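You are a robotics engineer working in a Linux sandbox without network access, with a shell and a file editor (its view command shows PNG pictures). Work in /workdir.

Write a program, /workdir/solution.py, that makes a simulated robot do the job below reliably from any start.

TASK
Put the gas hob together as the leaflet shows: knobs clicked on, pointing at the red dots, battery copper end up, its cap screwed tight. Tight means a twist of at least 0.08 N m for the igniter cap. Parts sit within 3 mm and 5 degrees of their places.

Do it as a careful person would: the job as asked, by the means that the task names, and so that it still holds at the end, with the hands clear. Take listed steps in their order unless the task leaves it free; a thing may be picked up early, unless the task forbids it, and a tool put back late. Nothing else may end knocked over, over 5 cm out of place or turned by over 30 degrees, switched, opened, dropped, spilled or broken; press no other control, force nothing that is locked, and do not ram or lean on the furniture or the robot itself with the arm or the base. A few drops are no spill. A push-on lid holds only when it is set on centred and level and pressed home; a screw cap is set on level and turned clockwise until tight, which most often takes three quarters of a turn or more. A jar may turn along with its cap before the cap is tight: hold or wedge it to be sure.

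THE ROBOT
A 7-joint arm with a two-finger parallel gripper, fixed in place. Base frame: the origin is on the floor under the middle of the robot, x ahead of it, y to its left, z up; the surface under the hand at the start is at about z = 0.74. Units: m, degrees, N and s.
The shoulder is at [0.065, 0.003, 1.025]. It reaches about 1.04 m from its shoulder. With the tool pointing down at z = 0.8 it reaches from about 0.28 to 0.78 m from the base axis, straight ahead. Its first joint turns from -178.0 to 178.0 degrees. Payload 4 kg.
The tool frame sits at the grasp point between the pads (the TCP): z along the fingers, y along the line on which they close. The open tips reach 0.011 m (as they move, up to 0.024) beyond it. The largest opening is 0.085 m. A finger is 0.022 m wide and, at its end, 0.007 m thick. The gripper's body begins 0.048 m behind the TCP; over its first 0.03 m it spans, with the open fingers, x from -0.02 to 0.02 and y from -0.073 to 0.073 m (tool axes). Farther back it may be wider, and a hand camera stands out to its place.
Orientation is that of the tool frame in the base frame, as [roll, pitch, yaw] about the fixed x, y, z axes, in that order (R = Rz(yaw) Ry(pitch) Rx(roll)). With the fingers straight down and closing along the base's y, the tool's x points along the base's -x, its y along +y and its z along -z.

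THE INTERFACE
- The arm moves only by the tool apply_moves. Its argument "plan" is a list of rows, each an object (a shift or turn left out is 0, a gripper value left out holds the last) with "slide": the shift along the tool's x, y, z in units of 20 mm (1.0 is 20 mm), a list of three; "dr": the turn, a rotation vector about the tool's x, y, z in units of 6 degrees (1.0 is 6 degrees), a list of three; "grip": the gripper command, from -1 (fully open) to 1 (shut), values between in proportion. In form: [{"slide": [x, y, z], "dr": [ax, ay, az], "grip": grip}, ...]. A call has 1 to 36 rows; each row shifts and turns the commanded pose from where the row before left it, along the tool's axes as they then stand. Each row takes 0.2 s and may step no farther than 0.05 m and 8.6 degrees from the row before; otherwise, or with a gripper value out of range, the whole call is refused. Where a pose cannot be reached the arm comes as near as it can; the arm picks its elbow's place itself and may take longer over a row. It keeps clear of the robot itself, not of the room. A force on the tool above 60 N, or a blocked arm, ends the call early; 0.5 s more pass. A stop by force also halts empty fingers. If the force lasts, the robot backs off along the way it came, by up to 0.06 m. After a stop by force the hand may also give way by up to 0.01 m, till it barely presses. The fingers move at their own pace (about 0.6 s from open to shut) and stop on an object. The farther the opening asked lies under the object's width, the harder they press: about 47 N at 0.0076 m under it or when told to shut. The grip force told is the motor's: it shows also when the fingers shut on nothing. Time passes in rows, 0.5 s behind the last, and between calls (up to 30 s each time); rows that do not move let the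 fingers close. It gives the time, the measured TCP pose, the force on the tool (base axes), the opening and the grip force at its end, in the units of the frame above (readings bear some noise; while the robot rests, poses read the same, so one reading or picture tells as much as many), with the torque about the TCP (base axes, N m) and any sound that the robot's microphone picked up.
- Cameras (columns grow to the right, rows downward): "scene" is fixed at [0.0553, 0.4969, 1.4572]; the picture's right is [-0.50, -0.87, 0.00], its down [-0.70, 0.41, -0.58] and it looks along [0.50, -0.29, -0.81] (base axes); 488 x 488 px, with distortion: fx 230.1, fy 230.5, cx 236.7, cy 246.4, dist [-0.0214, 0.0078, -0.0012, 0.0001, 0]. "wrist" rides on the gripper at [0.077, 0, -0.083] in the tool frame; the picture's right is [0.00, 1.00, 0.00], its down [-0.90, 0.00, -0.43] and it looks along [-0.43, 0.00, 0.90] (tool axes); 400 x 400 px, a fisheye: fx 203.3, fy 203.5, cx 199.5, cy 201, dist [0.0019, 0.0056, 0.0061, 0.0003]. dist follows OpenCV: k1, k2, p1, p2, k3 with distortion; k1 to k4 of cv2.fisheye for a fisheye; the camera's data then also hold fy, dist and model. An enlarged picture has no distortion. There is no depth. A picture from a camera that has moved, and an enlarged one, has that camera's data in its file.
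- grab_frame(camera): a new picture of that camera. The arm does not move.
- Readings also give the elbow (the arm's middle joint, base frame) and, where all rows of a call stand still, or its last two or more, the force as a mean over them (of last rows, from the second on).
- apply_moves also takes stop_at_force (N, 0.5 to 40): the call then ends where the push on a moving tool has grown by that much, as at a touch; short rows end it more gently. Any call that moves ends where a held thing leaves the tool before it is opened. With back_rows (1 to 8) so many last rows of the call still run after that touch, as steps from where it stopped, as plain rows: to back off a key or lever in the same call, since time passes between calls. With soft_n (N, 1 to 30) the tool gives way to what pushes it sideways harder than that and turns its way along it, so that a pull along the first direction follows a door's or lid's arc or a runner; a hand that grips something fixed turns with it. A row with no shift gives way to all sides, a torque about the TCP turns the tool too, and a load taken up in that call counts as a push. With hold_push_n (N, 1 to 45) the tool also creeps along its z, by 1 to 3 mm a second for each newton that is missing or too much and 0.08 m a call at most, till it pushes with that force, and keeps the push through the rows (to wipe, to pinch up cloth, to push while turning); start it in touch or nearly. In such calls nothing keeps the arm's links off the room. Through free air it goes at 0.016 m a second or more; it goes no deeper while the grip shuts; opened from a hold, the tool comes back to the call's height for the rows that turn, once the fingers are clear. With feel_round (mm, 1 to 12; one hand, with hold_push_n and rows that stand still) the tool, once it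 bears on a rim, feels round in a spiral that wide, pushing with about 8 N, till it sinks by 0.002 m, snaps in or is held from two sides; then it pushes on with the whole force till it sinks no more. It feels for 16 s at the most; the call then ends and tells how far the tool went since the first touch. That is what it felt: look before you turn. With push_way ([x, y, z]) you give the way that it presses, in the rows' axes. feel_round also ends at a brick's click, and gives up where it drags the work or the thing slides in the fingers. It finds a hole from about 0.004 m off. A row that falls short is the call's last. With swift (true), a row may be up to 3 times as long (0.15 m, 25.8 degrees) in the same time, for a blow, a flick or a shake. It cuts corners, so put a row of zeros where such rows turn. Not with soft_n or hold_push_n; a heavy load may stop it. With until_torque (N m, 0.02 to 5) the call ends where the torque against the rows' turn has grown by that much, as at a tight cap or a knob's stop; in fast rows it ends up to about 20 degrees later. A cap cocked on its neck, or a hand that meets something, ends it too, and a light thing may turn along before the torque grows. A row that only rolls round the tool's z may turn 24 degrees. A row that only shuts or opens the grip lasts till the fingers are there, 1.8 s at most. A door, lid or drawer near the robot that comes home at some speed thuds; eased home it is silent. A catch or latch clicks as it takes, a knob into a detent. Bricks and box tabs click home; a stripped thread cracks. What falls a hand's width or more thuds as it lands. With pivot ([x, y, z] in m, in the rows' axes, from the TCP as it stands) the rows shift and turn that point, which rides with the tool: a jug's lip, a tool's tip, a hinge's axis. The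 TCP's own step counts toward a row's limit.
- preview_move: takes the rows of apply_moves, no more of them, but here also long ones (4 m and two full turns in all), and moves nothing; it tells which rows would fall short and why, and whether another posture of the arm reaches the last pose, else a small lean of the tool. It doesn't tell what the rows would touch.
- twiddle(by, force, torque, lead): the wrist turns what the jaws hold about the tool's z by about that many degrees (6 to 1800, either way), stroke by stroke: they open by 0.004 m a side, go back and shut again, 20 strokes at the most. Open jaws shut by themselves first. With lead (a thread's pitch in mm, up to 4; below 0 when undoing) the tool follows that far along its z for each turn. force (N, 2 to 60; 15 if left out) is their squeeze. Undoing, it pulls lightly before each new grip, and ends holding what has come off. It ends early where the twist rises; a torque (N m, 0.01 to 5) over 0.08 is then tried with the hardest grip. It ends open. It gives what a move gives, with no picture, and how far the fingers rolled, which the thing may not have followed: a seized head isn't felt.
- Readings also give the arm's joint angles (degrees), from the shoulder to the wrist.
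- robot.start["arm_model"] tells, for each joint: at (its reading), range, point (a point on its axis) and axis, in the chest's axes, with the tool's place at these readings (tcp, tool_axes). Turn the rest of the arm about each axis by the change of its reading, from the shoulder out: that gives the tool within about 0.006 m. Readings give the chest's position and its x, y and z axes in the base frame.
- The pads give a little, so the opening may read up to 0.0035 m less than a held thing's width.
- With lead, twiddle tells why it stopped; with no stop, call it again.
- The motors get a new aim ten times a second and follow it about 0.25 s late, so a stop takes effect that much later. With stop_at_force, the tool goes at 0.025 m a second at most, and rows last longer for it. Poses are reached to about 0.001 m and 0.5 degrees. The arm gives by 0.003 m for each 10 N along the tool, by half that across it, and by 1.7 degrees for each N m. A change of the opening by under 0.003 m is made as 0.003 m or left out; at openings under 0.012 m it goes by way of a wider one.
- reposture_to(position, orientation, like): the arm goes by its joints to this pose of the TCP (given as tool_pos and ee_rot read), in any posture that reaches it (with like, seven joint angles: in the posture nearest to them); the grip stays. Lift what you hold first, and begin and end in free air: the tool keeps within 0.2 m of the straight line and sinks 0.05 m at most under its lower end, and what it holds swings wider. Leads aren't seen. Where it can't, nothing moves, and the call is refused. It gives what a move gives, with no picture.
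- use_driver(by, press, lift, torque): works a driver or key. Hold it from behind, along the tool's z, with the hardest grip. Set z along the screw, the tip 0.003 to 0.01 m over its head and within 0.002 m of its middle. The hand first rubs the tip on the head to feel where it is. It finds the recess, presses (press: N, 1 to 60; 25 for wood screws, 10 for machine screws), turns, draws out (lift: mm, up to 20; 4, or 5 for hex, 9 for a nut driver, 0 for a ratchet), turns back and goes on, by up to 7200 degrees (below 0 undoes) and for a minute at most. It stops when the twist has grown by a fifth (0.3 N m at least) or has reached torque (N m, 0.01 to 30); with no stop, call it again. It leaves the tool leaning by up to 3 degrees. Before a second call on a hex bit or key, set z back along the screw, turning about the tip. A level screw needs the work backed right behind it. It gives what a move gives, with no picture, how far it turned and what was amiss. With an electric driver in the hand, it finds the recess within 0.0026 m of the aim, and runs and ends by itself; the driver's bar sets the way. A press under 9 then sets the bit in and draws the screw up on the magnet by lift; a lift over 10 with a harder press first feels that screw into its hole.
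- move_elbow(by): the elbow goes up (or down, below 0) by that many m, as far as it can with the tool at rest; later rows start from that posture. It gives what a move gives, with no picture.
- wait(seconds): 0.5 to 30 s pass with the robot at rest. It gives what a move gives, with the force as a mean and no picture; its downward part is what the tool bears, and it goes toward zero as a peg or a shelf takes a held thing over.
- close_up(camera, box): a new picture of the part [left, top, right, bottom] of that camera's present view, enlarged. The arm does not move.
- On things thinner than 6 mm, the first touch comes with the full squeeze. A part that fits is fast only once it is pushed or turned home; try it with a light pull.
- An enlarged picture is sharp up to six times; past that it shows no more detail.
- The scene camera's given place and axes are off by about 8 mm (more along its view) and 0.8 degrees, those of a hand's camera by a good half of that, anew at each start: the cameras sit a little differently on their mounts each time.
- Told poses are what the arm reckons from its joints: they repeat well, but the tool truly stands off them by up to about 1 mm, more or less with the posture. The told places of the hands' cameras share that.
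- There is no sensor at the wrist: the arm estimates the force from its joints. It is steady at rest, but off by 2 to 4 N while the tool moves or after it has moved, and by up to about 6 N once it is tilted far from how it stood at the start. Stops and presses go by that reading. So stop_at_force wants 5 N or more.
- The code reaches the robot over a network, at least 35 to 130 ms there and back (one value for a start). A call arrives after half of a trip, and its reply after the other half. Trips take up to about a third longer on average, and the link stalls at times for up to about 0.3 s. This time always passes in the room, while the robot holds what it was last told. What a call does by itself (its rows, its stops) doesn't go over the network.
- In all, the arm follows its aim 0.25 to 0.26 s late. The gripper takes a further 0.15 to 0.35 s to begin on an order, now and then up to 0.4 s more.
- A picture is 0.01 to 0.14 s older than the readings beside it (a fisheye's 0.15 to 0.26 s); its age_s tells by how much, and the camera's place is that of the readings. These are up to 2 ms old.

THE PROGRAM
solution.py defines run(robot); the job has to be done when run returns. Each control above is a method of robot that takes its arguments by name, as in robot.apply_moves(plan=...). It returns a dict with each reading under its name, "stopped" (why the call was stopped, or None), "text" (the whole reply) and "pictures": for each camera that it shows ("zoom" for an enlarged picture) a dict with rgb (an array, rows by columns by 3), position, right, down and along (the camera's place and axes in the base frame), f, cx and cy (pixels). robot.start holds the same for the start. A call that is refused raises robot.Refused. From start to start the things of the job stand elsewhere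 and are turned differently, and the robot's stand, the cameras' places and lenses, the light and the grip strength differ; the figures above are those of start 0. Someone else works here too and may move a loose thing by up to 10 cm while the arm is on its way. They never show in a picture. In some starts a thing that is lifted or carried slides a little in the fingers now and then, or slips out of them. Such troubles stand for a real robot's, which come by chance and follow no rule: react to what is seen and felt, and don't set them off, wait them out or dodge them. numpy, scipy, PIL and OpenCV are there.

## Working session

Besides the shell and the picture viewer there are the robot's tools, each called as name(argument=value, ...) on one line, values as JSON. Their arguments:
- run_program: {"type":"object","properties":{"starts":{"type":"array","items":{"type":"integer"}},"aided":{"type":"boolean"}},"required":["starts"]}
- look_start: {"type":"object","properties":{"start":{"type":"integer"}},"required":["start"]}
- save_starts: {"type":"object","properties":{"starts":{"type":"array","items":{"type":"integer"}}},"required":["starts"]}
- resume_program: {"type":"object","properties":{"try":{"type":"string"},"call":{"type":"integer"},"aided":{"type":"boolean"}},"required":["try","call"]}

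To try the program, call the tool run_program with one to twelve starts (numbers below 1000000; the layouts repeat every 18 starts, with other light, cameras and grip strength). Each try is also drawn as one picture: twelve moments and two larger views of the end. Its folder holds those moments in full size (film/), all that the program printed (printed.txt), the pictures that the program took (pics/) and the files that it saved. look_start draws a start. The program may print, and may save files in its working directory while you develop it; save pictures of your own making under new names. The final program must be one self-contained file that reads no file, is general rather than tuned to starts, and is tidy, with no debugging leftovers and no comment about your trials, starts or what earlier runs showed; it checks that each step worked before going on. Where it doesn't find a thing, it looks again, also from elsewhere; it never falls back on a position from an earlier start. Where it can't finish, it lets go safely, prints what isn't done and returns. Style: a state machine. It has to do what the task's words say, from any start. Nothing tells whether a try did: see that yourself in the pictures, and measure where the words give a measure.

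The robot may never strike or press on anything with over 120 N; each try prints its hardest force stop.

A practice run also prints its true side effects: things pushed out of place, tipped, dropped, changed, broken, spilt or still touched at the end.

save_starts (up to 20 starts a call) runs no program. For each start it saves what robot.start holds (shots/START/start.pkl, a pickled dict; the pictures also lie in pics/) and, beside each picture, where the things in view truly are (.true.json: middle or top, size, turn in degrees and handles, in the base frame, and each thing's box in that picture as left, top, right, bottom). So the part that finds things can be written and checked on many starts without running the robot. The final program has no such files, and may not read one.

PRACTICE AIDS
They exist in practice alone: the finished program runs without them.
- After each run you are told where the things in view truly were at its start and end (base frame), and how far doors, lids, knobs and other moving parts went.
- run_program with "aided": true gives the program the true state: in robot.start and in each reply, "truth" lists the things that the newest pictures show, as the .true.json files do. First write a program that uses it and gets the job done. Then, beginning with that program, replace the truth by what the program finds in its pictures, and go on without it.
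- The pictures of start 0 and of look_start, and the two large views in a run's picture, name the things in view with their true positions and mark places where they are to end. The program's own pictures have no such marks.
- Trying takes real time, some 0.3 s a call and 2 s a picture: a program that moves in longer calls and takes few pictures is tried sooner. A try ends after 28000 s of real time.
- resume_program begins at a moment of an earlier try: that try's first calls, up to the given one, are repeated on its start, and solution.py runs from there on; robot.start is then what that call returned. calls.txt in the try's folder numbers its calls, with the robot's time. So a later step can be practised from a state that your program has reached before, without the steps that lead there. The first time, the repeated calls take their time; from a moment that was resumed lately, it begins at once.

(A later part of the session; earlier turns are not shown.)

```bash
cd /workdir; ls; cat build.sh; wc -l src/*.py; diff -r old/src_045 src | head -200
```

```text
build.sh
old
pics
runs
shots
solution.py
src
start0
tmp
#!/bin/sh
# usage: build.sh [final]
cd /workdir
if [ "$1" = final ]; then cat src/[a-z]_*.py > solution.py; else cat src/[a-z]_*.py src/dev_log.py src/dev_trace.py $1 > solution.py; fi
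python -c "import ast;ast.parse(open('solution.py').read())" && wc -l solution.py
   93 src/a_head.py
  192 src/b_shapes.py
  158 src/c_arm.py
  256 src/d_vision.py
   29 src/dev_log.py
   39 src/dev_trace.py
  256 src/e_parts.py
   99 src/f_plan.py
  171 src/g_scene.py
  391 src/h_job.py
 1684 total
diff -r old/src_045/b_shapes.py src/b_shapes.py
142,144c142,144
<     plate = [disc(50, 7, 12, bore=43.9), disc(28, 7, 12, bore=16.8)]
<     plate += [block(28, 44, -2.5, 2.5, 7, 12, yaw) for yaw in range(0, 360, 60)]
<     return Body([*plate, disc(22, 0, 7, bore=16.8)], [*plate, circle(22, 0)], 2.5)
---
>     wheel = [disc(50, 7, 12, bore=43.9), *(block(28, 44, -2.5, 2.5, 7, 12, yaw) for yaw in range(0, 360, 60))]
>     return Body([*wheel, disc(28, 7, 12, bore=16.8), disc(21.8, 0, 7, bore=16.8)],
>                 [*wheel, disc(28, 7, 12), disc(16.8, 0, 12), circle(19.8, 0), circle(21.8, 1)], 2.5)
diff -r old/src_045/e_parts.py src/e_parts.py
54a55
>     collar: bool = False   # whether it lies under a wide top, which the fingertips can't pass
101c102,103
<               (Pinch(56, 2, 2, spare=7, drop=5), Pinch(56, 4.5, 3, spare=7, cost=3, drop=2.5)))
---
>               (Pinch(56, 2, 2, spare=7, drop=5), Pinch(56, 4.5, 3, spare=7, cost=3, drop=2.5)),
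>               Waist(3.5, 43.6, 76, collar=True))
173,174c175,179
<     """The likeliest poses of a small part that lies in whatever way round the spot, on its level or over it."""
<     body = kind.body
---
>     """The likeliest poses of a small part that lies in whatever way round the spot, on its level or over it.
> 
>     Every tilt gets its share of them.
>     """
>     body, tilts = kind.body, (0, 15, 30, 150, 165, 180) if kind.waist.collar else range(0, 181, 15)
177c182
<                  for tilt in range(0, 181 if kind.waist else 31, 15)
---
>                  for tilt in tilts
182c187,189
<     return [guess for _, guess in sorted(guesses, key=lambda guess: -guess[0])[:40]]
---
>     guesses = [guess for _, guess in sorted(guesses, key=lambda guess: -guess[0])]
>     rest = [[guess for guess in guesses[36:] if round(tilt_of(guess)) == tilt] for tilt in tilts]
>     return guesses[:36] + [guess for of_tilt in rest for guess in of_tilt[:30 // len(tilts)]]
198a206,208
>     def afloat(fit):
>         return abs(distance_to(others, transform(fit.pose, body.edges)).min()) / MM
> 
202,203c212,213
<     fits = [fit for fit in fits if fit.support * fit.shown > 0.52 and (painted(fit) > 0.4 or not kind.paint.all_over)
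<             and abs(distance_to(others, transform(fit.pose, body.edges)).min()) < 8 * MM]
---
>     fits = [fit for fit in fits if fit.support * fit.shown > 0.52 and afloat(fit) < 8
>             and (painted(fit) > 0.4 or not kind.paint.all_over)]
206,207c216,218
<     frame = settled(body, max(fits, key=lambda fit: fit.support + 0.15 * painted(fit)).pose, others)
<     if tilt_of(frame) > 15 and kind.waist:
---
>     best = max(fits, key=lambda fit: fit.support + 0.15 * painted(fit) - 0.01 * afloat(fit))
>     frame = settled(body, best.pose, others)
>     if kind.waist and tilt_of(frame) > (90 if kind.waist.collar else 15):
236,237c247,249
<     tip_z = max((middle[2] - foot) / MM - 7, 1.5)
<     pinches = (Pinch(waist.width, tip_z, 0, leans=range(-30, 67, 4)), Pinch(waist.width, tip_z, 0, yaw=180))
---
>     depth, spare = (3.3, 8) if waist.collar else (7, 16)
>     tip_z = max((middle[2] - foot) / MM - depth, 1.5)
>     pinches = (Pinch(waist.width, tip_z, 0, spare, leans=range(-30, 67, 4)), Pinch(waist.width, tip_z, 0, spare, 180))
243c255
<                         period=kind.period // 2 if upside_down else 360,
---
>                         period=min(kind.period, 180) if upside_down else 360,
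diff -r old/src_045/h_job.py src/h_job.py
278a279
>         """Opens the hand and lifts it. From under a wide part that topples, it first draws back and straightens."""
280a282,283
>         if self.part.kind.righting and self.part.kind.waist.collar and tilt_of(self.move.end) > 45:
>             self.arm.follow([plumb(self.arm.aim) @ pose((0.08, 0, 0))], 5 * MM, 0, stop_at_force=8)
```

```bash
cd /workdir; cat tmp/res113.py; ./build.sh tmp/res113.py; cat tmp/ex2.py | head -60
```

```text
def run(robot):
    global _LOG
    _LOG = r = Logged(robot)
    r.start = robot.grab_frame(camera="wrist") | dict()
    r.start = {**robot.start, "pictures": r.start["pictures"]}
    a = Assembly(r); a.arm.asked_opening = a.arm.opening
    a.eye.mount = a.eye.mount @ np.array([[0.9999913619449922, -0.003344489116624076, 0.0024678792410383326, 0.002548899712831652], [0.003349304211450555, 0.9999924906606713, -0.0019495598391175378, -0.0013410407812812952], [-0.0024613404272315533, 0.001957808677047768, 0.9999950543820131, -0.0028454091605976052], [0.0, 0.0, 0.0, 1.0]]); hob = np.array([[0.9999974242005767, -0.0022697119227382077, 0.0, 0.4993031499835008], [0.002269711922738208, 0.9999974242005766, 0.0, 0.04926450687655712], [0.0, 0.0, 1.0, 0.81], [0.0, 0.0, 0.0, 1.0]])
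    np.savez('cal.npz', hob=hob, mount=a.eye.mount)
    a.scene = sc = Scene(hob)
    for s in STEPS[:16]: sc.add_fitted(Part(s.kind, s.seat(hob)))
    state = State.SEARCH
    while state is not State.DONE:
        a.visits[state] += 1
        if a.visits[state] > PATIENCE.get(state, np.inf): state = State.FINISH
        state = getattr(a, state.value)()
    print(len(sc.fitted))
1701 solution.py
exec(open('/workdir/tmp/ex1.py').read())
KINDS={s.kind.name:s.kind for s in STEPS}
_settled=settled; LAST=[]
def settled(body,frame,others):
    LAST.append(frame); return _settled(body,frame,others)
for run in sys.argv[1:]:
    d=glob.glob('/workdir/runs/'+run.replace('_','_start'))[0]
    lines=[l for l in open(d+'/log.txt') if '# examine ->' in l]
    ex=examines(run); seen=set()
    for l,(views,hob) in zip(lines,ex):
        m=re.search(r"\('([a-z ]+)', (\d+), (\d+), ([-\d.]+), ([-\d.]+), ([-\d.]+)",l)
        if not m: continue
        key=(m[1],int(m[3])//30,float(m[6])>0.8)
        if key in seen: continue
        seen.add(key); kind=KINDS[m[1]]; LAST.clear()
        s=np.array([float(m[4]),float(m[5]),PLATE_Z if float(m[6])>0.8 else TABLE_Z])
        p=recognise_in_any_pose(views,kind,s,[Placed(TABLE,hob),Placed(HOB,hob)])
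        print(run,views[0].n,m[1],m[3],m[6],LAST and (round(tilt_of(LAST[0])),[round(kind.paint.share(v,LAST[0]),2) for v in views]),flush=True)
```

```bash
cd /workdir; cat src/a_head.py src/e_parts.py
```

```text
"""Puts the gas hob together in the leaflet's order: crowns, caps, battery, igniter cap, knobs,
grates, trivet.

Every thing is modelled as a few prisms. The one model serves to find the thing in a picture, to
measure it on the table, in the fingers and in its place, and to keep the hand clear of it.
Lengths are in metres (the shapes in millimetres), angles in degrees, poses are 4 x 4 matrices.
"""
from collections import Counter, namedtuple
from copy import copy
from dataclasses import dataclass, replace
from enum import Enum
from functools import cached_property, lru_cache
from itertools import compress, product

import cv2
import numpy as np
from scipy import ndimage
from scipy.spatial.transform import Rotation

MM = 0.001
TABLE_Z = 0.740
PLATE_Z = 0.810


# ---------------------------------------------------------------- poses

def about(axis, degrees):
    """The rotation matrix for a turn about "x", "y" or "z"."""
    c, s = np.cos(np.radians(degrees)), np.sin(np.radians(degrees))
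    return np.array({"x": [[1, 0, 0], [0, c, -s], [0, s, c]],
                     "y": [[c, 0, s], [0, 1, 0], [-s, 0, c]],
                     "z": [[c, -s, 0], [s, c, 0], [0, 0, 1]]}[axis])


def pose(position=(0, 0, 0), rotation=np.eye(3)):
    matrix = np.eye(4)
    matrix[:3, :3], matrix[:3, 3] = rotation, position
    return matrix


def upright(x, y, z, yaw=0.0):
    return pose((x, y, z), about("z", yaw))


def inverse(frame):
    return pose(-frame[:3, 3] @ frame[:3, :3], frame[:3, :3].T)


def transform(frame, points):
    return np.asarray(points) @ frame[:3, :3].T + frame[:3, 3]


def nudged(frame, change):
    """The pose shifted by change[:3] and turned by the vector change[3:] (radians), base axes."""
    turn = Rotation.from_rotvec(change[3:]).as_matrix()
    return pose(frame[:3, 3] + change[:3], turn @ frame[:3, :3])


def raised(frame, height):
    return pose((0, 0, height)) @ frame


def at_height(frame, z):
    return raised(frame, z - frame[2, 3])


def yaw_of(frame):
    return np.degrees(np.arctan2(frame[1, 0], frame[0, 0]))


def tilt_of(frame):
    return np.degrees(np.arccos(np.clip(frame[2, 2], -1, 1)))


def wrap(degrees, period=360):
    return (degrees + period / 2) % period - period / 2


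def apart(a, b):
    """The level distance between two poses."""
    return np.linalg.norm(a[:2, 3] - b[:2, 3])


def turn_between(a, b):
    """The rotation vector (degrees, in a's axes) that turns pose a into pose b."""
    return Rotation.from_matrix(a[:3, :3].T @ b[:3, :3]).as_rotvec(degrees=True)


def between(a, b, share):
    turn = Rotation.from_rotvec(turn_between(a, b) * share, degrees=True).as_matrix()
    return pose(a[:3, 3] + (b[:3, 3] - a[:3, 3]) * share, a[:3, :3] @ turn)




# ---------------------------------------------------------------- the parts

@dataclass(frozen=True)
class Paint:
    """The colour of a ring (millimetres) on top of a part, in terms that the light leaves alone.

    Warmth is red against blue, redness is red against green.
    """
    radius: float
    z: float
    warmth: tuple = (-1, 1)
    redness: tuple = (-1, 1)
    all_over: bool = False     # whether the colour shows however the part lies

    def share(self, view, where):
        """How much of the ring has its colour."""
        red, green, blue = view.colours_at(transform(where, (self.radius * RING + (0, 0, self.z)) * MM)).T
        return min(np.mean((low < value) & (value < high)) for value, (low, high) in (
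            ((red - blue) / (red + blue + 20), self.warmth), ((red - green) / (red + green + 20), self.redness)))


@dataclass(frozen=True)
class Pinch:
    """A way to take a part, in its own frame (millimetres). The fingers close across the yaw.

    A leaning pad stands on one corner; where it meets the part, its end has risen by "rise".
    """
    width: float
    tip_z: float
    rise: float
    spare: float = 16      # how much wider than the part the fingers open
    yaw: float = 0
    back: float = 0        # how far behind the part's middle they close
    leans: tuple = (0, 10, -10, 20, -20, 30, -30, 35, 40, 45, 50)
    cost: float = 0        # how much less it is liked than the part's best pinch
    drop: float = 0        # how far over its place the part is when the fingertips meet the seat

    def grasp(self, lean):
        """The tool's pose in the part's frame."""
        axes, side = attitude(0, lean), -1 if lean < 0 else 1
        behind = side * min(11, self.rise / np.tan(np.radians(max(abs(lean), 1))))
        corner = np.array([-self.back - behind, 0, self.tip_z]) * MM
        tcp = corner - axes @ (-side * 11 * MM, 0, tip_reach(self.width * MM))
        return upright(0, 0, 0, self.yaw) @ pose(tcp, axes)


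@dataclass(frozen=True)
class Waist:
    """Where a fallen part is taken: across its axis, at a height of its own frame (millimetres)."""
    z: float
    width: float
    settles: float = 0     # the greatest tilt from which the part settles upright by itself
    collar: bool = False   # whether it lies under a wide top, which the fingertips can't pass


@dataclass(frozen=True, eq=False)
class Kind:
    name: str
    body: Body
    face: float            # the height of the face by which it is found (millimetres)
    period: int            # the turn after which it is the same again; 0 if it is round
    least_support: float
    paint: Paint
    pinches: tuple
    waist: Waist = None
    heavy: bool = False
    stance: float = 0      # the opening at which the fingertips stand on it, not in its bore (millimetres)
    righting: float = 0    # for a fallen part, the turn about y that sets it up

    def turns(self, frame):
        """The poses that are as good as this one."""
        return [frame @ upright(0, 0, 0, yaw) for yaw in range(0, 360, self.period or 15)]


GREY = (-0.2, 0.2)
CROWNS = {size: Kind(f"{size} crown", crown_body(r), 19, 0, 0.68, Paint(r - 3, 19, (0.15, 1), all_over=True),
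                     (Pinch(2 * r, 4.5, 2.4, drop=3.5), Pinch(2 * r, 10.5, 2.4, cost=5)),
                     Waist(13.5, 2 * r, 68), stance=2 * r - 24)
          for size, r in CROWN_RADIUS.items()}
CAPS = {size: Kind(f"{size} cap", cap_body(r + 1), 13.3, 0, 0.58, Paint(r - 4, 14, GREY, all_over=True),
                   (Pinch(2 * r + 2, 3.5, 2, drop=2.8), Pinch(2 * r + 2, 7.5, 2, cost=5)),
                   Waist(10, 2 * r + 2, 68))
        for size, r in CROWN_RADIUS.items()}
BATTERY = Kind("battery", battery_body(), 49.3, 0, 0.72, Paint(5, 46, (0.35, 1), (0.15, 0.4)),
               (Pinch(14, 27, 2, spare=20, drop=10), Pinch(14, 39, 2, spare=20, cost=5)), Waist(25, 14))
IGNITER_CAP = Kind("igniter cap", igniter_cap_body(), 31.2, 0, 0.65, Paint(4, 33, redness=(0.35, 1)),
                   (Pinch(30, 9, 6), Pinch(30, 19, 3, cost=4)), Waist(16, 30))
KNOB = Kind("knob", knob_body(), 6.6, 360, 0.55, Paint(5, 23, GREY),
            tuple(Pinch(width, tip_z, rise, yaw=yaw, cost=cost + more)
                  for width, yaw, cost in ((12, 0, 0), (12, 180, 0), (31.4, 90, 8), (31.4, 270, 8))
                  for tip_z, rise, more in ((9, 4, 0), (14, 2, 5))),
            Waist(3.5, 34, 45))
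GRATE = Kind("grate", grate_body(), 42, 180, 0.62, Paint(0.5, 42, GREY),
             (*(Pinch(30, 22, 3, spare=20, yaw=yaw, leans=(0,)) for yaw in (45, 135)),
              *(Pinch(6, 22, 4, spare=24, yaw=yaw, back=20, leans=(10, 20, 30, 40)) for yaw in (0, 90)),
              *(Pinch(6, tip_z, 2, spare=24, yaw=yaw, back=20, cost=tip_z / 2)
                for tip_z, yaw in product((28, 35), (0, 90)))),
             heavy=True)
TRIVET = Kind("trivet", trivet_body(), 12, 60, 0.6, Paint(22, 12, GREY),
              (Pinch(56, 2, 2, spare=7, drop=5), Pinch(56, 4.5, 3, spare=7, cost=3, drop=2.5)),
              Waist(3.5, 43.6, 76, collar=True))


@dataclass(eq=False)
class Part:
    kind: Kind
    pose: np.ndarray
    quality: float = 1.0

    @property
    def body(self):
        return self.kind.body

    def overlaps(self, other):
        return apart(self.pose, other.pose) < 0.8 * sum(min(part.body.span, 0.1) for part in (self, other))


class Fastening(Enum):
    """How a part is made fast. The value is the most that the hand may lean for it."""
    NONE, CLICK, SCREW = 40, 20, 0


@dataclass(frozen=True)
class Step:
    """One part's place in the hob's frame. Heights count from there (millimetres)."""
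    kind: Kind
    x: float
    y: float
    z: float
    entry: float           # the height at which the part first meets its seat
    yaw: float = 0
    fastening: Fastening = Fastening.NONE
    rest: float = 0        # the height at which it rests until it is fastened

    def seat(self, hob):
        return hob @ upright(self.x * MM, self.y * MM, self.z * MM, self.yaw)


STEPS = (*(Step(CROWNS[size], x, y, 2, entry=8) for size, x, y in BURNERS),
         *(Step(CAPS[size], x, y, 14.7, entry=6) for size, x, y in BURNERS),
         Step(BATTERY, *TUBE, -25, entry=37),
         Step(IGNITER_CAP, *TUBE, 1, entry=10.6, fastening=Fastening.SCREW, rest=5.1),
         *(Step(KNOB, x, y, 2.0, entry=10, yaw=-90, fastening=Fastening.CLICK, rest=1.1) for x, y in SPINDLES),
         *(Step(GRATE, x, y, 0, entry=5) for x, y in GRATE_MIDDLES),
         Step(TRIVET, *BURNERS[-1][1:], 34.3, entry=7, yaw=30))


def along_the_pointer(view, knob):
    """The knob's pose turned to where its white pointer shows, or None if none does."""
    shifts = np.array([(x, y, 0) for x, y in product(range(-2, 3), repeat=2)]) * MM
    turned = [knob @ upright(0, 0, 0, yaw) for yaw in range(0, 360, 6)]
    stripes = np.array([[(x, y, 23) for x in (5, 7, 9, 11, 13)] for y in (-3.8, 0, 3.8)]) * MM
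    points = shifts[:, None, None, None] + [transform(frame, stripes) for frame in turned]
    left, pointer, right = np.moveaxis(view.colours_at(points)[..., 2], 2, 0)
    contrast = ((pointer - np.maximum(left, right)) / (pointer + 20)).mean(axis=-1)
    shift, turn = np.unravel_index(contrast.argmax(), contrast.shape)
    return pose(shifts[shift]) @ turned[turn] if contrast.max() > 0.45 else None


def recognise(view, kind, window, half_width, others):
    """The upright parts of a kind that show round the window's pose, on its level."""
    guesses = candidates(view, kind.body, kind.face * MM, kind.period % 360, window, half_width, 0.25)
    guesses = [guess for guess in guesses if kind.paint.share(view, guess) > 0.7][:12]
    if kind is KNOB:
        guesses = [along_the_pointer(view, guess) for guess in guesses]
    fits = [align([view], Part(kind, guess), freedom(3, yaw=4), others)
            for guess in guesses if guess is not None]
    return [Part(kind, fit.pose, fit.support * min(fit.shown / 0.9, 1)) for fit in fits
            if fit.shown > 0.6 and fit.support > kind.least_support]


def tumbled_poses(views, kind, spot):
    """The likeliest poses of a small part that lies in whatever way round the spot, on its level or over it.

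    Every tilt gets its share of them.
    """
    body, tilts = kind.body, (0, 15, 30, 150, 165, 180) if kind.waist.collar else range(0, 181, 15)
    shifts = np.array(list(product(range(-24, 25, 3), range(-24, 25, 3), range(0, 45, 4)))) * MM
    rotations = [about("z", yaw) @ about("y", tilt) @ about("z", roll - yaw)
                 for tilt in tilts
                 for yaw in range(0, 360, round(15 / max(np.sin(np.radians(tilt)), 0.01)))
                 for roll in np.arange(0, min(kind.period, 180) or 1, np.degrees(9 * MM / body.span))]
    guesses = [best_shift(views, Placed(body, pose(spot) @ body.resting(rotation, (0, 0, body.height / 2))), shifts)
               for rotation in rotations]
    guesses = [guess for _, guess in sorted(guesses, key=lambda guess: -guess[0])]
    rest = [[guess for guess in guesses[36:] if round(tilt_of(guess)) == tilt] for tilt in tilts]
    return guesses[:36] + [guess for of_tilt in rest for guess in of_tilt[:30 // len(tilts)]]


def leaning_poses(views, kind, spot):
    """The likeliest poses of a large part near the spot that stands on the table or the plate and may lean."""
    slopes = [(0, 0), *product((9, 18, 27), range(0, 360, 45))]
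    windows = [upright(*spot[:2], z + 0.7 * kind.body.span * np.sin(np.radians(tilt)), way)
               @ pose(rotation=about("y", tilt)) for z, (tilt, way) in product((TABLE_Z, PLATE_Z), slopes)]
    return [guess for window, view in product(windows, views)
            for guess in candidates(view, kind.body, kind.face * MM, kind.period, window, 0.26, 0.15)[:1]]


def recognise_in_any_pose(views, kind, spot, others):
    """The part of a kind that has come to rest round the spot, however it lies; or None."""
    def painted(fit):
        return max(kind.paint.share(view, fit.pose) for view in views)

    def afloat(fit):
        return abs(distance_to(others, transform(fit.pose, body.edges)).min()) / MM

    body = kind.body
    guesses, off = (leaning_poses(views, kind, spot), 8) if kind.heavy else (tumbled_poses(views, kind, spot), 3)
    fits = [align(views, Placed(body, guess), freedom(off, off, 8, 8), others, (off + 1) * MM) for guess in guesses]
    fits = [fit for fit in fits if fit.support * fit.shown > 0.52 and afloat(fit) < 8
            and (painted(fit) > 0.4 or not kind.paint.all_over)]
    if not fits:
        return None
    best = max(fits, key=lambda fit: fit.support + 0.15 * painted(fit) - 0.01 * afloat(fit))
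    frame = settled(body, best.pose, others)
    if kind.waist and tilt_of(frame) > (90 if kind.waist.collar else 15):
        return fallen(kind, frame)
    frame = along_the_pointer(views[0], frame) if kind is KNOB else frame
    return None if frame is None else Part(kind, frame)


def settled(body, frame, others):
    """A measured pose made level and put on the table or the plate, if it nearly is so and nothing lies under it."""
    axis, middle = frame[:3, 2], pose((0, 0, body.height / 2))
    level = nudged(frame @ middle, np.r_[0, 0, 0, np.cross(axis, (0, 0, np.sign(axis[2])))]) @ inverse(middle)
    for guess in [level] * bool(abs(wrap(tilt_of(frame), 180)) < 15) + [frame]:
        foot = transform(guess, body.edges)[:, 2].min()
        guess = raised(guess, sum(z - foot for z in (TABLE_Z, PLATE_Z) if abs(z - foot) < 9 * MM))
        if distance_to(others, transform(guess, body.edges)).min() > -1.5 * MM:
            return guess
    return frame


def fallen(kind, frame):
    """A part that lies in this pose, as a kind of its own whose top has tipped over toward -x.

    What can't be turned up at once is first laid on its side.
    """
    waist, tipped = kind.waist, tilt_of(frame)
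    upside_down = tipped > 175
    across = frame[:2, 1] if upside_down else -frame[:2, 2]
    middle = transform(frame, (0, 0, waist.z * MM))
    foot = transform(frame, kind.body.edges)[:, 2].min()
    base = upright(*middle[:2], foot, np.degrees(np.arctan2(across[1], across[0])))
    depth, spare = (3.3, 8) if waist.collar else (7, 16)
    tip_z = max((middle[2] - foot) / MM - depth, 1.5)
    pinches = (Pinch(waist.width, tip_z, 0, spare, leans=range(-30, 67, 4)), Pinch(waist.width, tip_z, 0, spare, 180))
    if abs(tipped - 90) < 8 and kind.body.height > waist.width * MM:
        pinches += tuple(Pinch(kind.body.height / MM, tip_z, 2, yaw=yaw, back=back, cost=4 + back)
                         for yaw, back in product((90, 270), (0, 7)))
    righting = max(tipped - waist.settles, min(tipped, 50))
    return Part(replace(kind, body=kind.body.laid(inverse(base) @ frame), pinches=pinches, least_support=0.55,
                        period=min(kind.period, 180) if upside_down else 360,
                        righting=righting if righting < 115 else 70), base, quality=0.8)
```

```bash
cd /workdir; cat src/h_job.py
```

```text
# ---------------------------------------------------------------- the job

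class State(Enum):
    """Each state but the last is carried out by the Assembly's method of that name."""
    FIND_HOB = "find_hob"
    CALIBRATE = "calibrate"
    SURVEY = "survey"
    CHOOSE = "choose"
    PLAN = "plan"
    APPROACH = "approach"
    GRIP = "grip"
    CARRY = "carry"
    AIM = "aim"
    SEAT = "seat"
    CLICK = "click"
    SCREW = "screw"
    LET_GO = "let_go"
    CHECK = "check"
    RECOVER = "recover"
    MAKE_ROOM = "make_room"
    DRAG = "drag"
    SEARCH = "search"
    EXAMINE = "examine"
    FINISH = "finish"
    DONE = "done"


# How often a state may come up for one step before the job is given up.
PATIENCE = {State.FIND_HOB: 3, State.SURVEY: 4, State.CHOOSE: 50, State.GRIP: 14, State.RECOVER: 10,
            State.MAKE_ROOM: 8}
VIEWING_Z = 1.08
SURVEY_TILES = [(x, side * y) for side in (1, -1)
                for x, y in ((-240, 120), (-150, 370), (-150, 600), (130, 600), (170, 390))]


def viewpoint(point, z=VIEWING_Z, aside=0.0):
    """A tool pose from which the camera looks down on the point; "aside" turns the view round it."""
    radius, bearing = np.linalg.norm(point[:2] - SHOULDER[:2]), bearing_of(point)
    x, y, _ = SHOULDER + about("z", bearing) @ [np.clip(radius - 0.03, 0.33, 0.6), 0, 0]
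    return pose((x, y, z), attitude(bearing + aside, np.interp(radius, [0.3, 0.8], [0, 22])))


class Assembly:
    def __init__(self, robot):
        self.robot = robot
        self.arm = Arm(robot)
        self.eye = Eye(robot, self.arm)
        self.scene = None
        self.visits = Counter()
        self.part = self.move = self.goal = None
        self.fitting = self.holding = self.fast = False

    @property
    def step(self):
        return self.scene.steps_left[0]

    def run(self):
        state = State.FIND_HOB
        while state is not State.DONE:
            self.visits[state] += 1
            if self.visits[state] > PATIENCE.get(state, np.inf):
                state = State.FINISH
            try:
                state = getattr(self, state.value)()
            except self.robot.Refused:
                state = State.DONE if state is State.FINISH else State.RECOVER
        left = self.scene.steps_left if self.scene else STEPS
        print("Not done: " + ", ".join(step.kind.name for step in left) if left else "The hob is put together.")

    # ------------------------------------------------------------ looking round

    def look_down_on(self, point, radius, **how):
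        tool = viewpoint(point, **how)
        if not self.arm.travel(tool) or abs(self.arm.joints[2]) > 20:
            self.arm.reposture(tool)
        return self.eye.look((point, radius))

    def look_for_parts(self, point, radius, aside=0.0):
        view = self.look_down_on(point, radius, aside=aside)
        self.scene.notice(view, point, 1.4 * radius)

    def find_hob(self):
        for y in (0, 0.25, -0.25):
            middle = np.array([0.5, y, PLATE_Z])
            self.arm.reposture(viewpoint(middle))
            view = self.eye.look((middle, 0.3))
            for guess in candidates(view, HOB, 0.3 * MM, 360, pose(middle), 0.3, 0.3)[:6]:
                fit = align([view], Placed(HOB, guess), freedom(5, 8, 1, 2), reach=6 * MM)
                if fit.support > 0.6 and fit.shown > 0.6:
                    self.scene = Scene(upright(*fit.pose[:2, 3], PLATE_Z, yaw_of(fit.pose)))
                    return State.CALIBRATE
        return State.FIND_HOB

    def calibrate(self):
        """Measures the hob's place and the camera's mount together, from four sides."""
        hob, views = self.scene.hob, []
        for y, heading, z in ((0, 0, 0.99), (0.12, -80, 0.92), (0.045, 0, 0.9), (-0.15, 80, 0.92)):
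            point = transform(hob, (0, y, 0))
            self.arm.travel(pose((*point[:2], z), attitude(bearing_of(point) + heading, 10)))
            views.append(self.eye.look((point, 0.2 if z > 0.95 else 0.15)))
        fit = align(views, Placed(HOB, hob), freedom(5, yaw=1), reach=10 * MM, mount_spread=freedom(6, 10, 1, 1))
        if fit.support < 0.65:
            return State.FIND_HOB
        self.scene = Scene(fit.pose)
        self.eye.mount = self.eye.mount @ fit.mount_change
        return State.SURVEY

    def survey(self):
        """Looks over the whole table, each time from somewhere else."""
        turn = self.visits[State.SURVEY] - 1
        shift, aside = 60 * np.sin(2 * turn), 50 * np.sin(4 * turn)
        if turn and self.scene.lost_at is None:
            self.scene.lose_part(self.step.seat(self.scene.hob))
        self.scene.examined = []
        for x, y in SURVEY_TILES + [(0, y) for y in (-130, 130) if self.scene.lost_at is not None]:
            self.look_for_parts(self.scene.on_table(x + shift, y + shift), 0.2, aside)
        return State.CHOOSE

    # ------------------------------------------------------------ taking a part

    def choose(self):
        """Takes a fresh look at the part for the next step and at its neighbours."""
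        scene = self.scene
        if not scene.steps_left:
            return State.FINISH
        self.part = known = scene.likeliest(self.step.seat(scene.hob) if scene.lost_at is None else scene.lost_at)
        if known is None:
            return State.SURVEY
        if scene.in_doubt(known):
            return State.EXAMINE
        self.look_for_parts(known.pose[:3, 3], 0.13 + 0.6 * known.body.span)
        self.part = scene.likeliest(known.pose)
        if self.part is None or apart(self.part.pose, known.pose) > 0.05 or scene.in_doubt(self.part):
            return State.CHOOSE
        scene.loose.remove(self.part)
        return State.PLAN

    def plan(self):
        """Plans to fit the part; failing that, to turn it up or to set it down somewhere better."""
        scene, part = self.scene, self.part
        if part.kind.righting:
            self.move = scene.plan_righting(part)
        else:
            self.move = scene.plan_fitting(part, self.step)
        self.fitting = bool(self.move and not part.kind.righting)
        self.move = self.move or scene.plan_setting_down(part)
        return State.APPROACH if self.move else State.MAKE_ROOM

    def approach(self):
        """Brings the open hand over the part and measures the part's place from there."""
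        move, kind = self.move, self.part.kind
        self.arm.asked_opening = (move.pinch.width + move.pinch.spare) * MM
        if not self.arm.travel(raised(move.start @ move.grasp, 0.062 - move.pinch.tip_z * MM / 2),
                               move.way[0][2, 3]):
            return State.RECOVER
        view = self.eye.look((move.start[:3, 3] + (0, 0, kind.body.height / 2), min(kind.body.span, 0.1) + 0.025))
        fit = align([view], Part(kind, move.start), freedom(3, yaw=4), self.scene.things())
        if fit.support < kind.least_support - 0.1:
            return State.RECOVER
        self.part.pose = move.start = fit.pose
        return State.GRIP

    def grip(self):
        """Shuts the fingers on the part. A cap that sits badly on its tube is unscrewed first."""
        tool = self.move.start @ self.move.grasp
        self.arm.lower(tool)
        if not self.arm.is_at(tool, 3 * MM):
            return State.RECOVER
        self.arm.set_opening(0)
        if self.step.fastening is Fastening.SCREW and apart(self.part.pose, self.step.seat(self.scene.hob)) < 0.01:
            self.arm.twiddle(by=-1440, lead=-2, torque=0.5)
            self.arm.set_opening(0)
        if not self.still_holds():
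            return State.RECOVER
        self.move.grasp = inverse(self.move.start) @ self.arm.pose
        self.holding, self.fast, self.arm.heard = True, self.step.fastening is Fastening.NONE, ""
        self.visits[State.AIM] = self.visits[State.SEAT] = self.visits[State.CHECK] = 0
        return State.CARRY

    def still_holds(self):
        return "left the tool" not in self.arm.stopped and abs(self.arm.opening / MM - self.move.pinch.width) < 4

    def carry(self):
        """Lifts the part and takes it over its end pose; a heavy one slowly, for the shoulder's sake."""
        step = 0.004 if self.part.kind.heavy else 0.02
        for _ in range(3):
            lifted = self.arm.follow(self.move.way[:1], step, rest=0)
            if "blocked" not in self.arm.stopped:
                break
        arrived = lifted and self.arm.follow(self.move.way[1:])
        return State.AIM if arrived and self.still_holds() else State.RECOVER

    # ------------------------------------------------------------ fitting it

    def measure_held(self, view):
        """The fit of the held part, which may have slid down or swung between the pads."""
        kind, tool, best = self.part.kind, self.arm.pose, None
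        held = tool @ inverse(self.move.grasp)
        closing = np.array([tool[0, 1], tool[1, 1], 0])
        axes = about("z", np.degrees(np.arctan2(-closing[0], closing[1])))
        pivot = transform(tool, (0, 0, tip_reach(self.arm.opening) - 4 * MM))
        spread = np.r_[np.array([2, 1, 3]) * MM, np.radians([1.5, 3, 2 * bool(kind.period)])]
        for swing, slide in product((0, 6, -6, 14, -14, 24, -24), (0, 4, 8)):
            guess = pose(pivot) @ nudged(pose(), np.r_[0, 0, -slide * MM, np.radians(swing) * closing]) @ pose(-pivot)
            fit = align([view], Part(kind, guess @ held), spread, axes=axes)
            best = fit if best is None or fit.support > best.support + 0.02 else best
            if best.support > 0.8 and slide == 8:
                break
        return best

    def hob_as_seen(self, view, others):
        """The hob's pose by this one picture, which shares the picture's small errors."""
        return align([view], Placed(HOB, self.scene.hob), freedom(1.2, 0.7, yaw=0.2), others, 2.5 * MM).pose

    def aim(self):
        """Measures the part in the fingers and its seat in one picture, and lines the two up."""
        move, body = self.move, self.part.body
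        held = self.arm.pose @ inverse(move.grasp)
        view = self.eye.look((transform(held, (0, 0, body.height / 2)), min(body.span, 0.1) + 0.02),
                             (at_height(move.end, max(move.end[2, 3], PLATE_Z))[:3, 3], min(body.span, 0.1) + 0.035))
        fit = self.measure_held(view)
        if fit.support < 0.45 or self.visits[State.AIM] > 8:
            return State.RECOVER
        move.grasp = inverse(fit.pose) @ self.arm.pose
        self.goal = move.end
        if self.fitting:
            hob = self.hob_as_seen(view, [Placed(body, fit.pose), *self.scene.fitted])
            self.goal = hob @ inverse(self.scene.hob) @ move.end
        over = at_height(self.goal, fit.pose[2, 3]) @ move.grasp
        if self.arm.is_at(over, 3 * MM):
            return State.SEAT
        return State.AIM if self.arm.follow([over], step=0.015) else State.RECOVER

    def height_left(self):
        """How far the held part still is over its place (millimetres)."""
        return ((self.arm.pose @ inverse(self.move.grasp))[2, 3] - self.goal[2, 3]) / MM

    def on_the_rim(self):
        return self.height_left() > (self.step.entry + max(self.step.rest, self.move.pinch.drop)) / 2

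    def seat(self):
        """Lowers the part until it rests, and feels for the seat if it stops on the rim."""
        self.arm.lower(raised(self.goal, -4 * MM) @ self.move.grasp)
        if not self.still_holds():
            return State.RECOVER
        if not self.fitting:
            return State.LET_GO
        if self.on_the_rim():
            self.arm.press(10, feel_round=3)
        if self.on_the_rim():
            self.arm.rise(self.move.way[-1][2, 3] - self.arm.aim[2, 3])
            return State.AIM if self.still_holds() and self.visits[State.SEAT] < 3 else State.RECOVER
        return {Fastening.CLICK: State.CLICK, Fastening.SCREW: State.SCREW}.get(self.step.fastening, State.LET_GO)

    def click(self):
        """Presses the knob home. Where no snap is heard, a light pull tells whether it is fast."""
        for force in (25, 38, 45):
            if "snap" not in self.arm.heard:
                self.arm.press(force)
        self.arm.press(2)
        self.fast = ("snap" in self.arm.heard
                     or not self.arm.follow([raised(self.arm.aim, 0.02)], MM, 0, stop_at_force=6))
        return State.LET_GO if self.fast else State.AIM

    def screw(self):
        """Turns the cap until the twist rises, and once more to be sure of it."""
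        stops = 0
        for _ in range(7):
            self.arm.twiddle(by=360, force=20, torque=0.15, lead=2)
            stops = stops + 1 if "twist" in self.arm.stopped else 0
            if stops == 2:
                break
        self.fast = stops == 2
        return State.LET_GO

    def let_go(self):
        """Opens the hand and lifts it. From under a wide part that topples, it first draws back and straightens."""
        self.arm.set_opening((self.move.pinch.width + self.move.pinch.spare) * MM)
        self.holding = False
        if self.part.kind.righting and self.part.kind.waist.collar and tilt_of(self.move.end) > 45:
            self.arm.follow([plumb(self.arm.aim) @ pose((0.08, 0, 0))], 5 * MM, 0, stop_at_force=8)
        self.arm.rise(0.05)
        return State.CHECK if self.fitting else State.SEARCH

    def check(self):
        """Looks whether the part sits in its place; in doubt, once more from another side."""
        kind, place = self.part.kind, self.move.end
        again = self.visits[State.CHECK] > 1
        middle = at_height(place, PLATE_Z + 0.02)[:3, 3]
        if again:
            self.arm.travel(viewpoint(middle, z=PLATE_Z + 0.1, aside=50))
        view = self.eye.look((middle, min(kind.body.span, 0.1) + 0.035))
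        hob = self.hob_as_seen(view, [Part(kind, place), *self.scene.fitted])
        seen_place = hob @ inverse(self.scene.hob) @ place
        fit = max((align([view], Part(kind, raised(seen_place, height * MM)), freedom(1.5, 2, 2, 3),
                         self.scene.things()) for height in np.arange(0, self.step.entry + 2, 4)),
                  key=lambda fit: fit.support)
        found = fit.support > kind.least_support - 0.05
        off = np.linalg.norm(transform(fit.pose - seen_place, kind.body.edges), axis=1).max()
        if found and self.fast and off < 2.8 * MM and np.linalg.norm(turn_between(seen_place, fit.pose)) < 4:
            self.scene.add_fitted(Part(kind, place))
            self.visits.clear()
            return State.CHOOSE
        if not again:
            return State.CHECK
        self.part = Part(kind, fit.pose)
        return State.PLAN if found else State.SEARCH

    # ------------------------------------------------------------ mishaps and the end

    def put_back(self):
        """Takes whatever the fingers hold back, as far as the way is free, and draws the open hand up."""
        move = self.move
        if self.holding and self.still_holds():
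            nearest = np.argmin([apart(tool, self.arm.pose) for tool in move.way])
            way = [at_height(self.arm.aim, move.way[nearest][2, 3]), *move.way[nearest::-1]]
            home = raised(move.start, -4 * MM) @ move.grasp
            self.arm.lower(home if self.arm.follow(way, stop_at_force=12) else at_height(self.arm.aim, home[2, 3]))
        if move:
            self.arm.set_opening((move.pinch.width + move.pinch.spare) * MM)
        self.holding = False
        self.arm.rise(max(PLATE_Z + 0.1 - self.arm.aim[2, 3], 0))

    def recover(self):
        """Frees the hand. A part that has slipped out over its seat may well sit in it."""
        was_fitting = self.holding and self.fitting
        if self.holding and not self.still_holds():
            print(f"The {self.part.kind.name} has slipped out of the fingers.")
        self.put_back()
        if was_fitting and apart(self.arm.pose @ inverse(self.move.grasp), self.move.end) < 0.02:
            return State.CHECK
        return State.SEARCH if self.scene else State.FIND_HOB

    def make_room(self):
        """Sets aside a loose neighbour of a part that can't be taken."""
        scene, stuck = self.scene, self.part
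        gaps = {other: clearance(stuck, [other]) for other in scene.loose}
        scene.loose.append(stuck)
        for neighbour in sorted((other for other in gaps if gaps[other] < 0.025), key=gaps.get):
            scene.loose.remove(neighbour)
            self.move = scene.plan_setting_down(neighbour)
            if self.move:
                self.part = neighbour
                return State.APPROACH
            scene.loose.append(neighbour)
        scene.loose.remove(stuck)
        return State.DRAG

    def drag(self):
        """Draws a part that can't be taken into the open, with a light press on its top."""
        way = self.scene.plan_drag(self.part)
        if way is None:
            return State.CHOOSE
        self.arm.set_opening(self.part.kind.stance * MM)
        if self.arm.travel(raised(way[0], 0.04), PLATE_Z + 0.12):
            self.arm.lower(way[0])
            self.arm.press(6)
            self.arm.press(6, way=[at_height(tool, self.arm.aim[2, 3]) for tool in way])
            self.arm.rise(0.08)
        self.arm.set_opening(WIDE_OPEN)
        return State.RECOVER

    def search(self):
        """Looks for a part that has left the hand, round the spot where it did; each time from another side."""
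        self.scene.lose_part(self.arm.pose)
        self.look_for_parts(self.scene.lost_at[:3, 3], 0.19, 40 * np.sin(2 * self.visits[State.SEARCH] - 2))
        return State.CHOOSE

    def examine(self):
        """Looks closely, from two sides, whether something is the lost part, and how it lies."""
        scene, kind, spot = self.scene, self.step.kind, self.part.pose[:3, 3]
        scene.dismiss(self.part)
        radius, z = (0.25, VIEWING_Z) if kind.heavy else (kind.body.span + 0.045, spot[2] + 0.23)
        views = [self.look_down_on(spot + (0, 0, 0.015), radius, z=z, aside=aside) for aside in (-60, 60)]
        self.part = recognise_in_any_pose(views, kind, spot, [scene.table, *scene.things()])
        if self.part is None:
            return State.CHOOSE
        scene.dismiss(self.part)
        return State.PLAN

    def finish(self):
        """Lets go and takes the hand clear of the hob."""
        self.put_back()
        self.arm.travel(viewpoint(np.array([0.45, 0, PLATE_Z])))
        return State.DONE


def run(robot):
    Assembly(robot).run()
```

resume_program(try="046_start113", call=329)

```text
start 113: the program ran to its end; ended at 1125 s after 73 calls; force stops 0; side effects: none; picture: runs/051_start113/film.png
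truly, at the start (base frame, m): large burner crown middle [0.371, 0.39, 0.749], turned 176.0 degrees; large burner cap middle [0.404, -0.385, 0.747], turned -133.0 degrees; medium burner crown middle [0.286, 0.345, 0.749], turned 54.0 degrees; medium burner cap middle [0.405, -0.263, 0.747], turned -110.0 degrees; small burner crown middle [0.291, 0.251, 0.749], turned 19.0 degrees; small burner cap middle [0.301, -0.296, 0.747], turned -29.0 degrees; medium burner crown middle [0.28, 0.102, 0.749], turned 120.0 degrees; medium burner cap middle [0.304, -0.38, 0.747], turned 111.0 degrees; pan grate middle [0.613, 0.463, 0.761], turned -80.0 degrees; pan grate middle [0.637, -0.367, 0.761], turned -90.0 degrees; coffee pot trivet middle [0.344, -0.539, 0.746], turned 118.0 degrees; igniter battery middle [0.5, -0.515, 0.765], turned -106.0 degrees; hob knob middle [0.318, 0.496, 0.751], turned 8.0 degrees; hob knob middle [0.333, 0.555, 0.751], turned 43.0 degrees; hob knob middle [0.419, 0.647, 0.751], turned -134.0 degrees; igniter cap middle [0.583, -0.518, 0.757], turned 141.0 degrees
truly, at the end (base frame, m): large burner crown middle [0.427, 0.195, 0.821], turned 146.0 degrees; large burner cap middle [0.428, 0.195, 0.832], turned -57.0 degrees; medium burner cap middle [0.574, 0.195, 0.832], turned -34.0 degrees; small burner crown middle [0.426, -0.005, 0.821], turned 8.0 degrees; small burner cap middle [0.427, -0.005, 0.832], turned 13.0 degrees; medium burner crown middle [0.574, 0.195, 0.821], turned 134.0 degrees; medium burner cap middle [0.574, -0.006, 0.832], turned 171.0 degrees; pan grate middle [0.501, 0.195, 0.831], turned -90.0 degrees; pan grate middle [0.501, -0.004, 0.831], turned -90.0 degrees; coffee pot trivet middle [0.427, -0.004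, 0.85], turned -150.0 degrees; hob knob middle [0.561, -0.155, 0.824], turned -90.0 degrees; hob knob middle [0.5, -0.155, 0.824], turned -90.0 degrees; hob knob middle [0.439, -0.155, 0.824], turned -90.0 degrees; hob knob middle [0.378, -0.155, 0.824], turned -90.0 degrees; igniter cap middle [0.622, -0.155, 0.828], turned 112.0 degrees; table gas hob middle [0.511, 0.052, 0.783], turned -90.0 degrees
The trivet has slipped out of the fingers.
17
```

```bash
cd /workdir; timeout 560 python tmp/ex2.py 032_1 043_48
```

```text
032_1 52 large crown 180 0.74 (180, [np.float64(1.0), np.float64(1.0)])
032_1 70 large crown 0 0.74 (0, [np.float64(1.0), np.float64(1.0)])
032_1 101 medium crown 180 0.74 (179, [np.float64(1.0), np.float64(1.0)])
032_1 137 medium crown 0 0.74 (1, [np.float64(1.0), np.float64(1.0)])
032_1 219 small crown 180 0.74 (180, [np.float64(1.0), np.float64(1.0)])
032_1 236 small crown 0 0.74 (1, [np.float64(1.0), np.float64(1.0)])
032_1 267 large cap 0 0.74 (2, [np.float64(1.0), np.float64(1.0)])
032_1 298 medium cap 6 0.742 (2, [np.float64(1.0), np.float64(1.0)])
032_1 360 small cap 173 0.74 (173, [np.float64(1.0), np.float64(1.0)])
032_1 445 small cap 180 0.74 (177, [np.float64(1.0), np.float64(1.0)])
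032_1 468 small cap 0 0.74 (5, [np.float64(1.0), np.float64(1.0)])
032_1 500 battery 92 0.74 (91, [np.float64(1.0), np.float64(1.0)])
032_1 518 battery 89 0.74 (89, [np.float64(1.0), np.float64(1.0)])
032_1 595 igniter cap 92 0.74 (92, [np.float64(1.0), np.float64(1.0)])
032_1 613 igniter cap 86 0.74 (93, [np.float64(1.0), np.float64(0.39)])
032_1 665 knob 124 0.74 (124, [np.float64(0.83), np.float64(0.89)])
032_1 734 knob 0 0.74 (0, [np.float64(1.0), np.float64(1.0)])
043_48 51 large crown 180 0.74 (179, [np.float64(1.0), np.float64(1.0)])
043_48 70 large crown 0 0.74 (0, [np.float64(1.0), np.float64(1.0)])
043_48 101 medium crown 0 0.74 (1, [np.float64(1.0), np.float64(1.0)])
043_48 138 medium crown 180 0.74 (179, [np.float64(1.0), np.float64(1.0)])
043_48 218 large cap 0 0.74 (5, [np.float64(1.0), np.float64(1.0)])
043_48 251 medium cap 26 0.81 (26, [np.float64(1.0), np.float64(1.0)])
043_48 268 medium cap 0 0.74 (6, [np.float64(1.0), np.float64(1.0)])
043_48 391 medium cap 180 0.823 []
043_48 409 medium cap 180 0.74 []
043_48 449 medium cap 162 0.74 []
```

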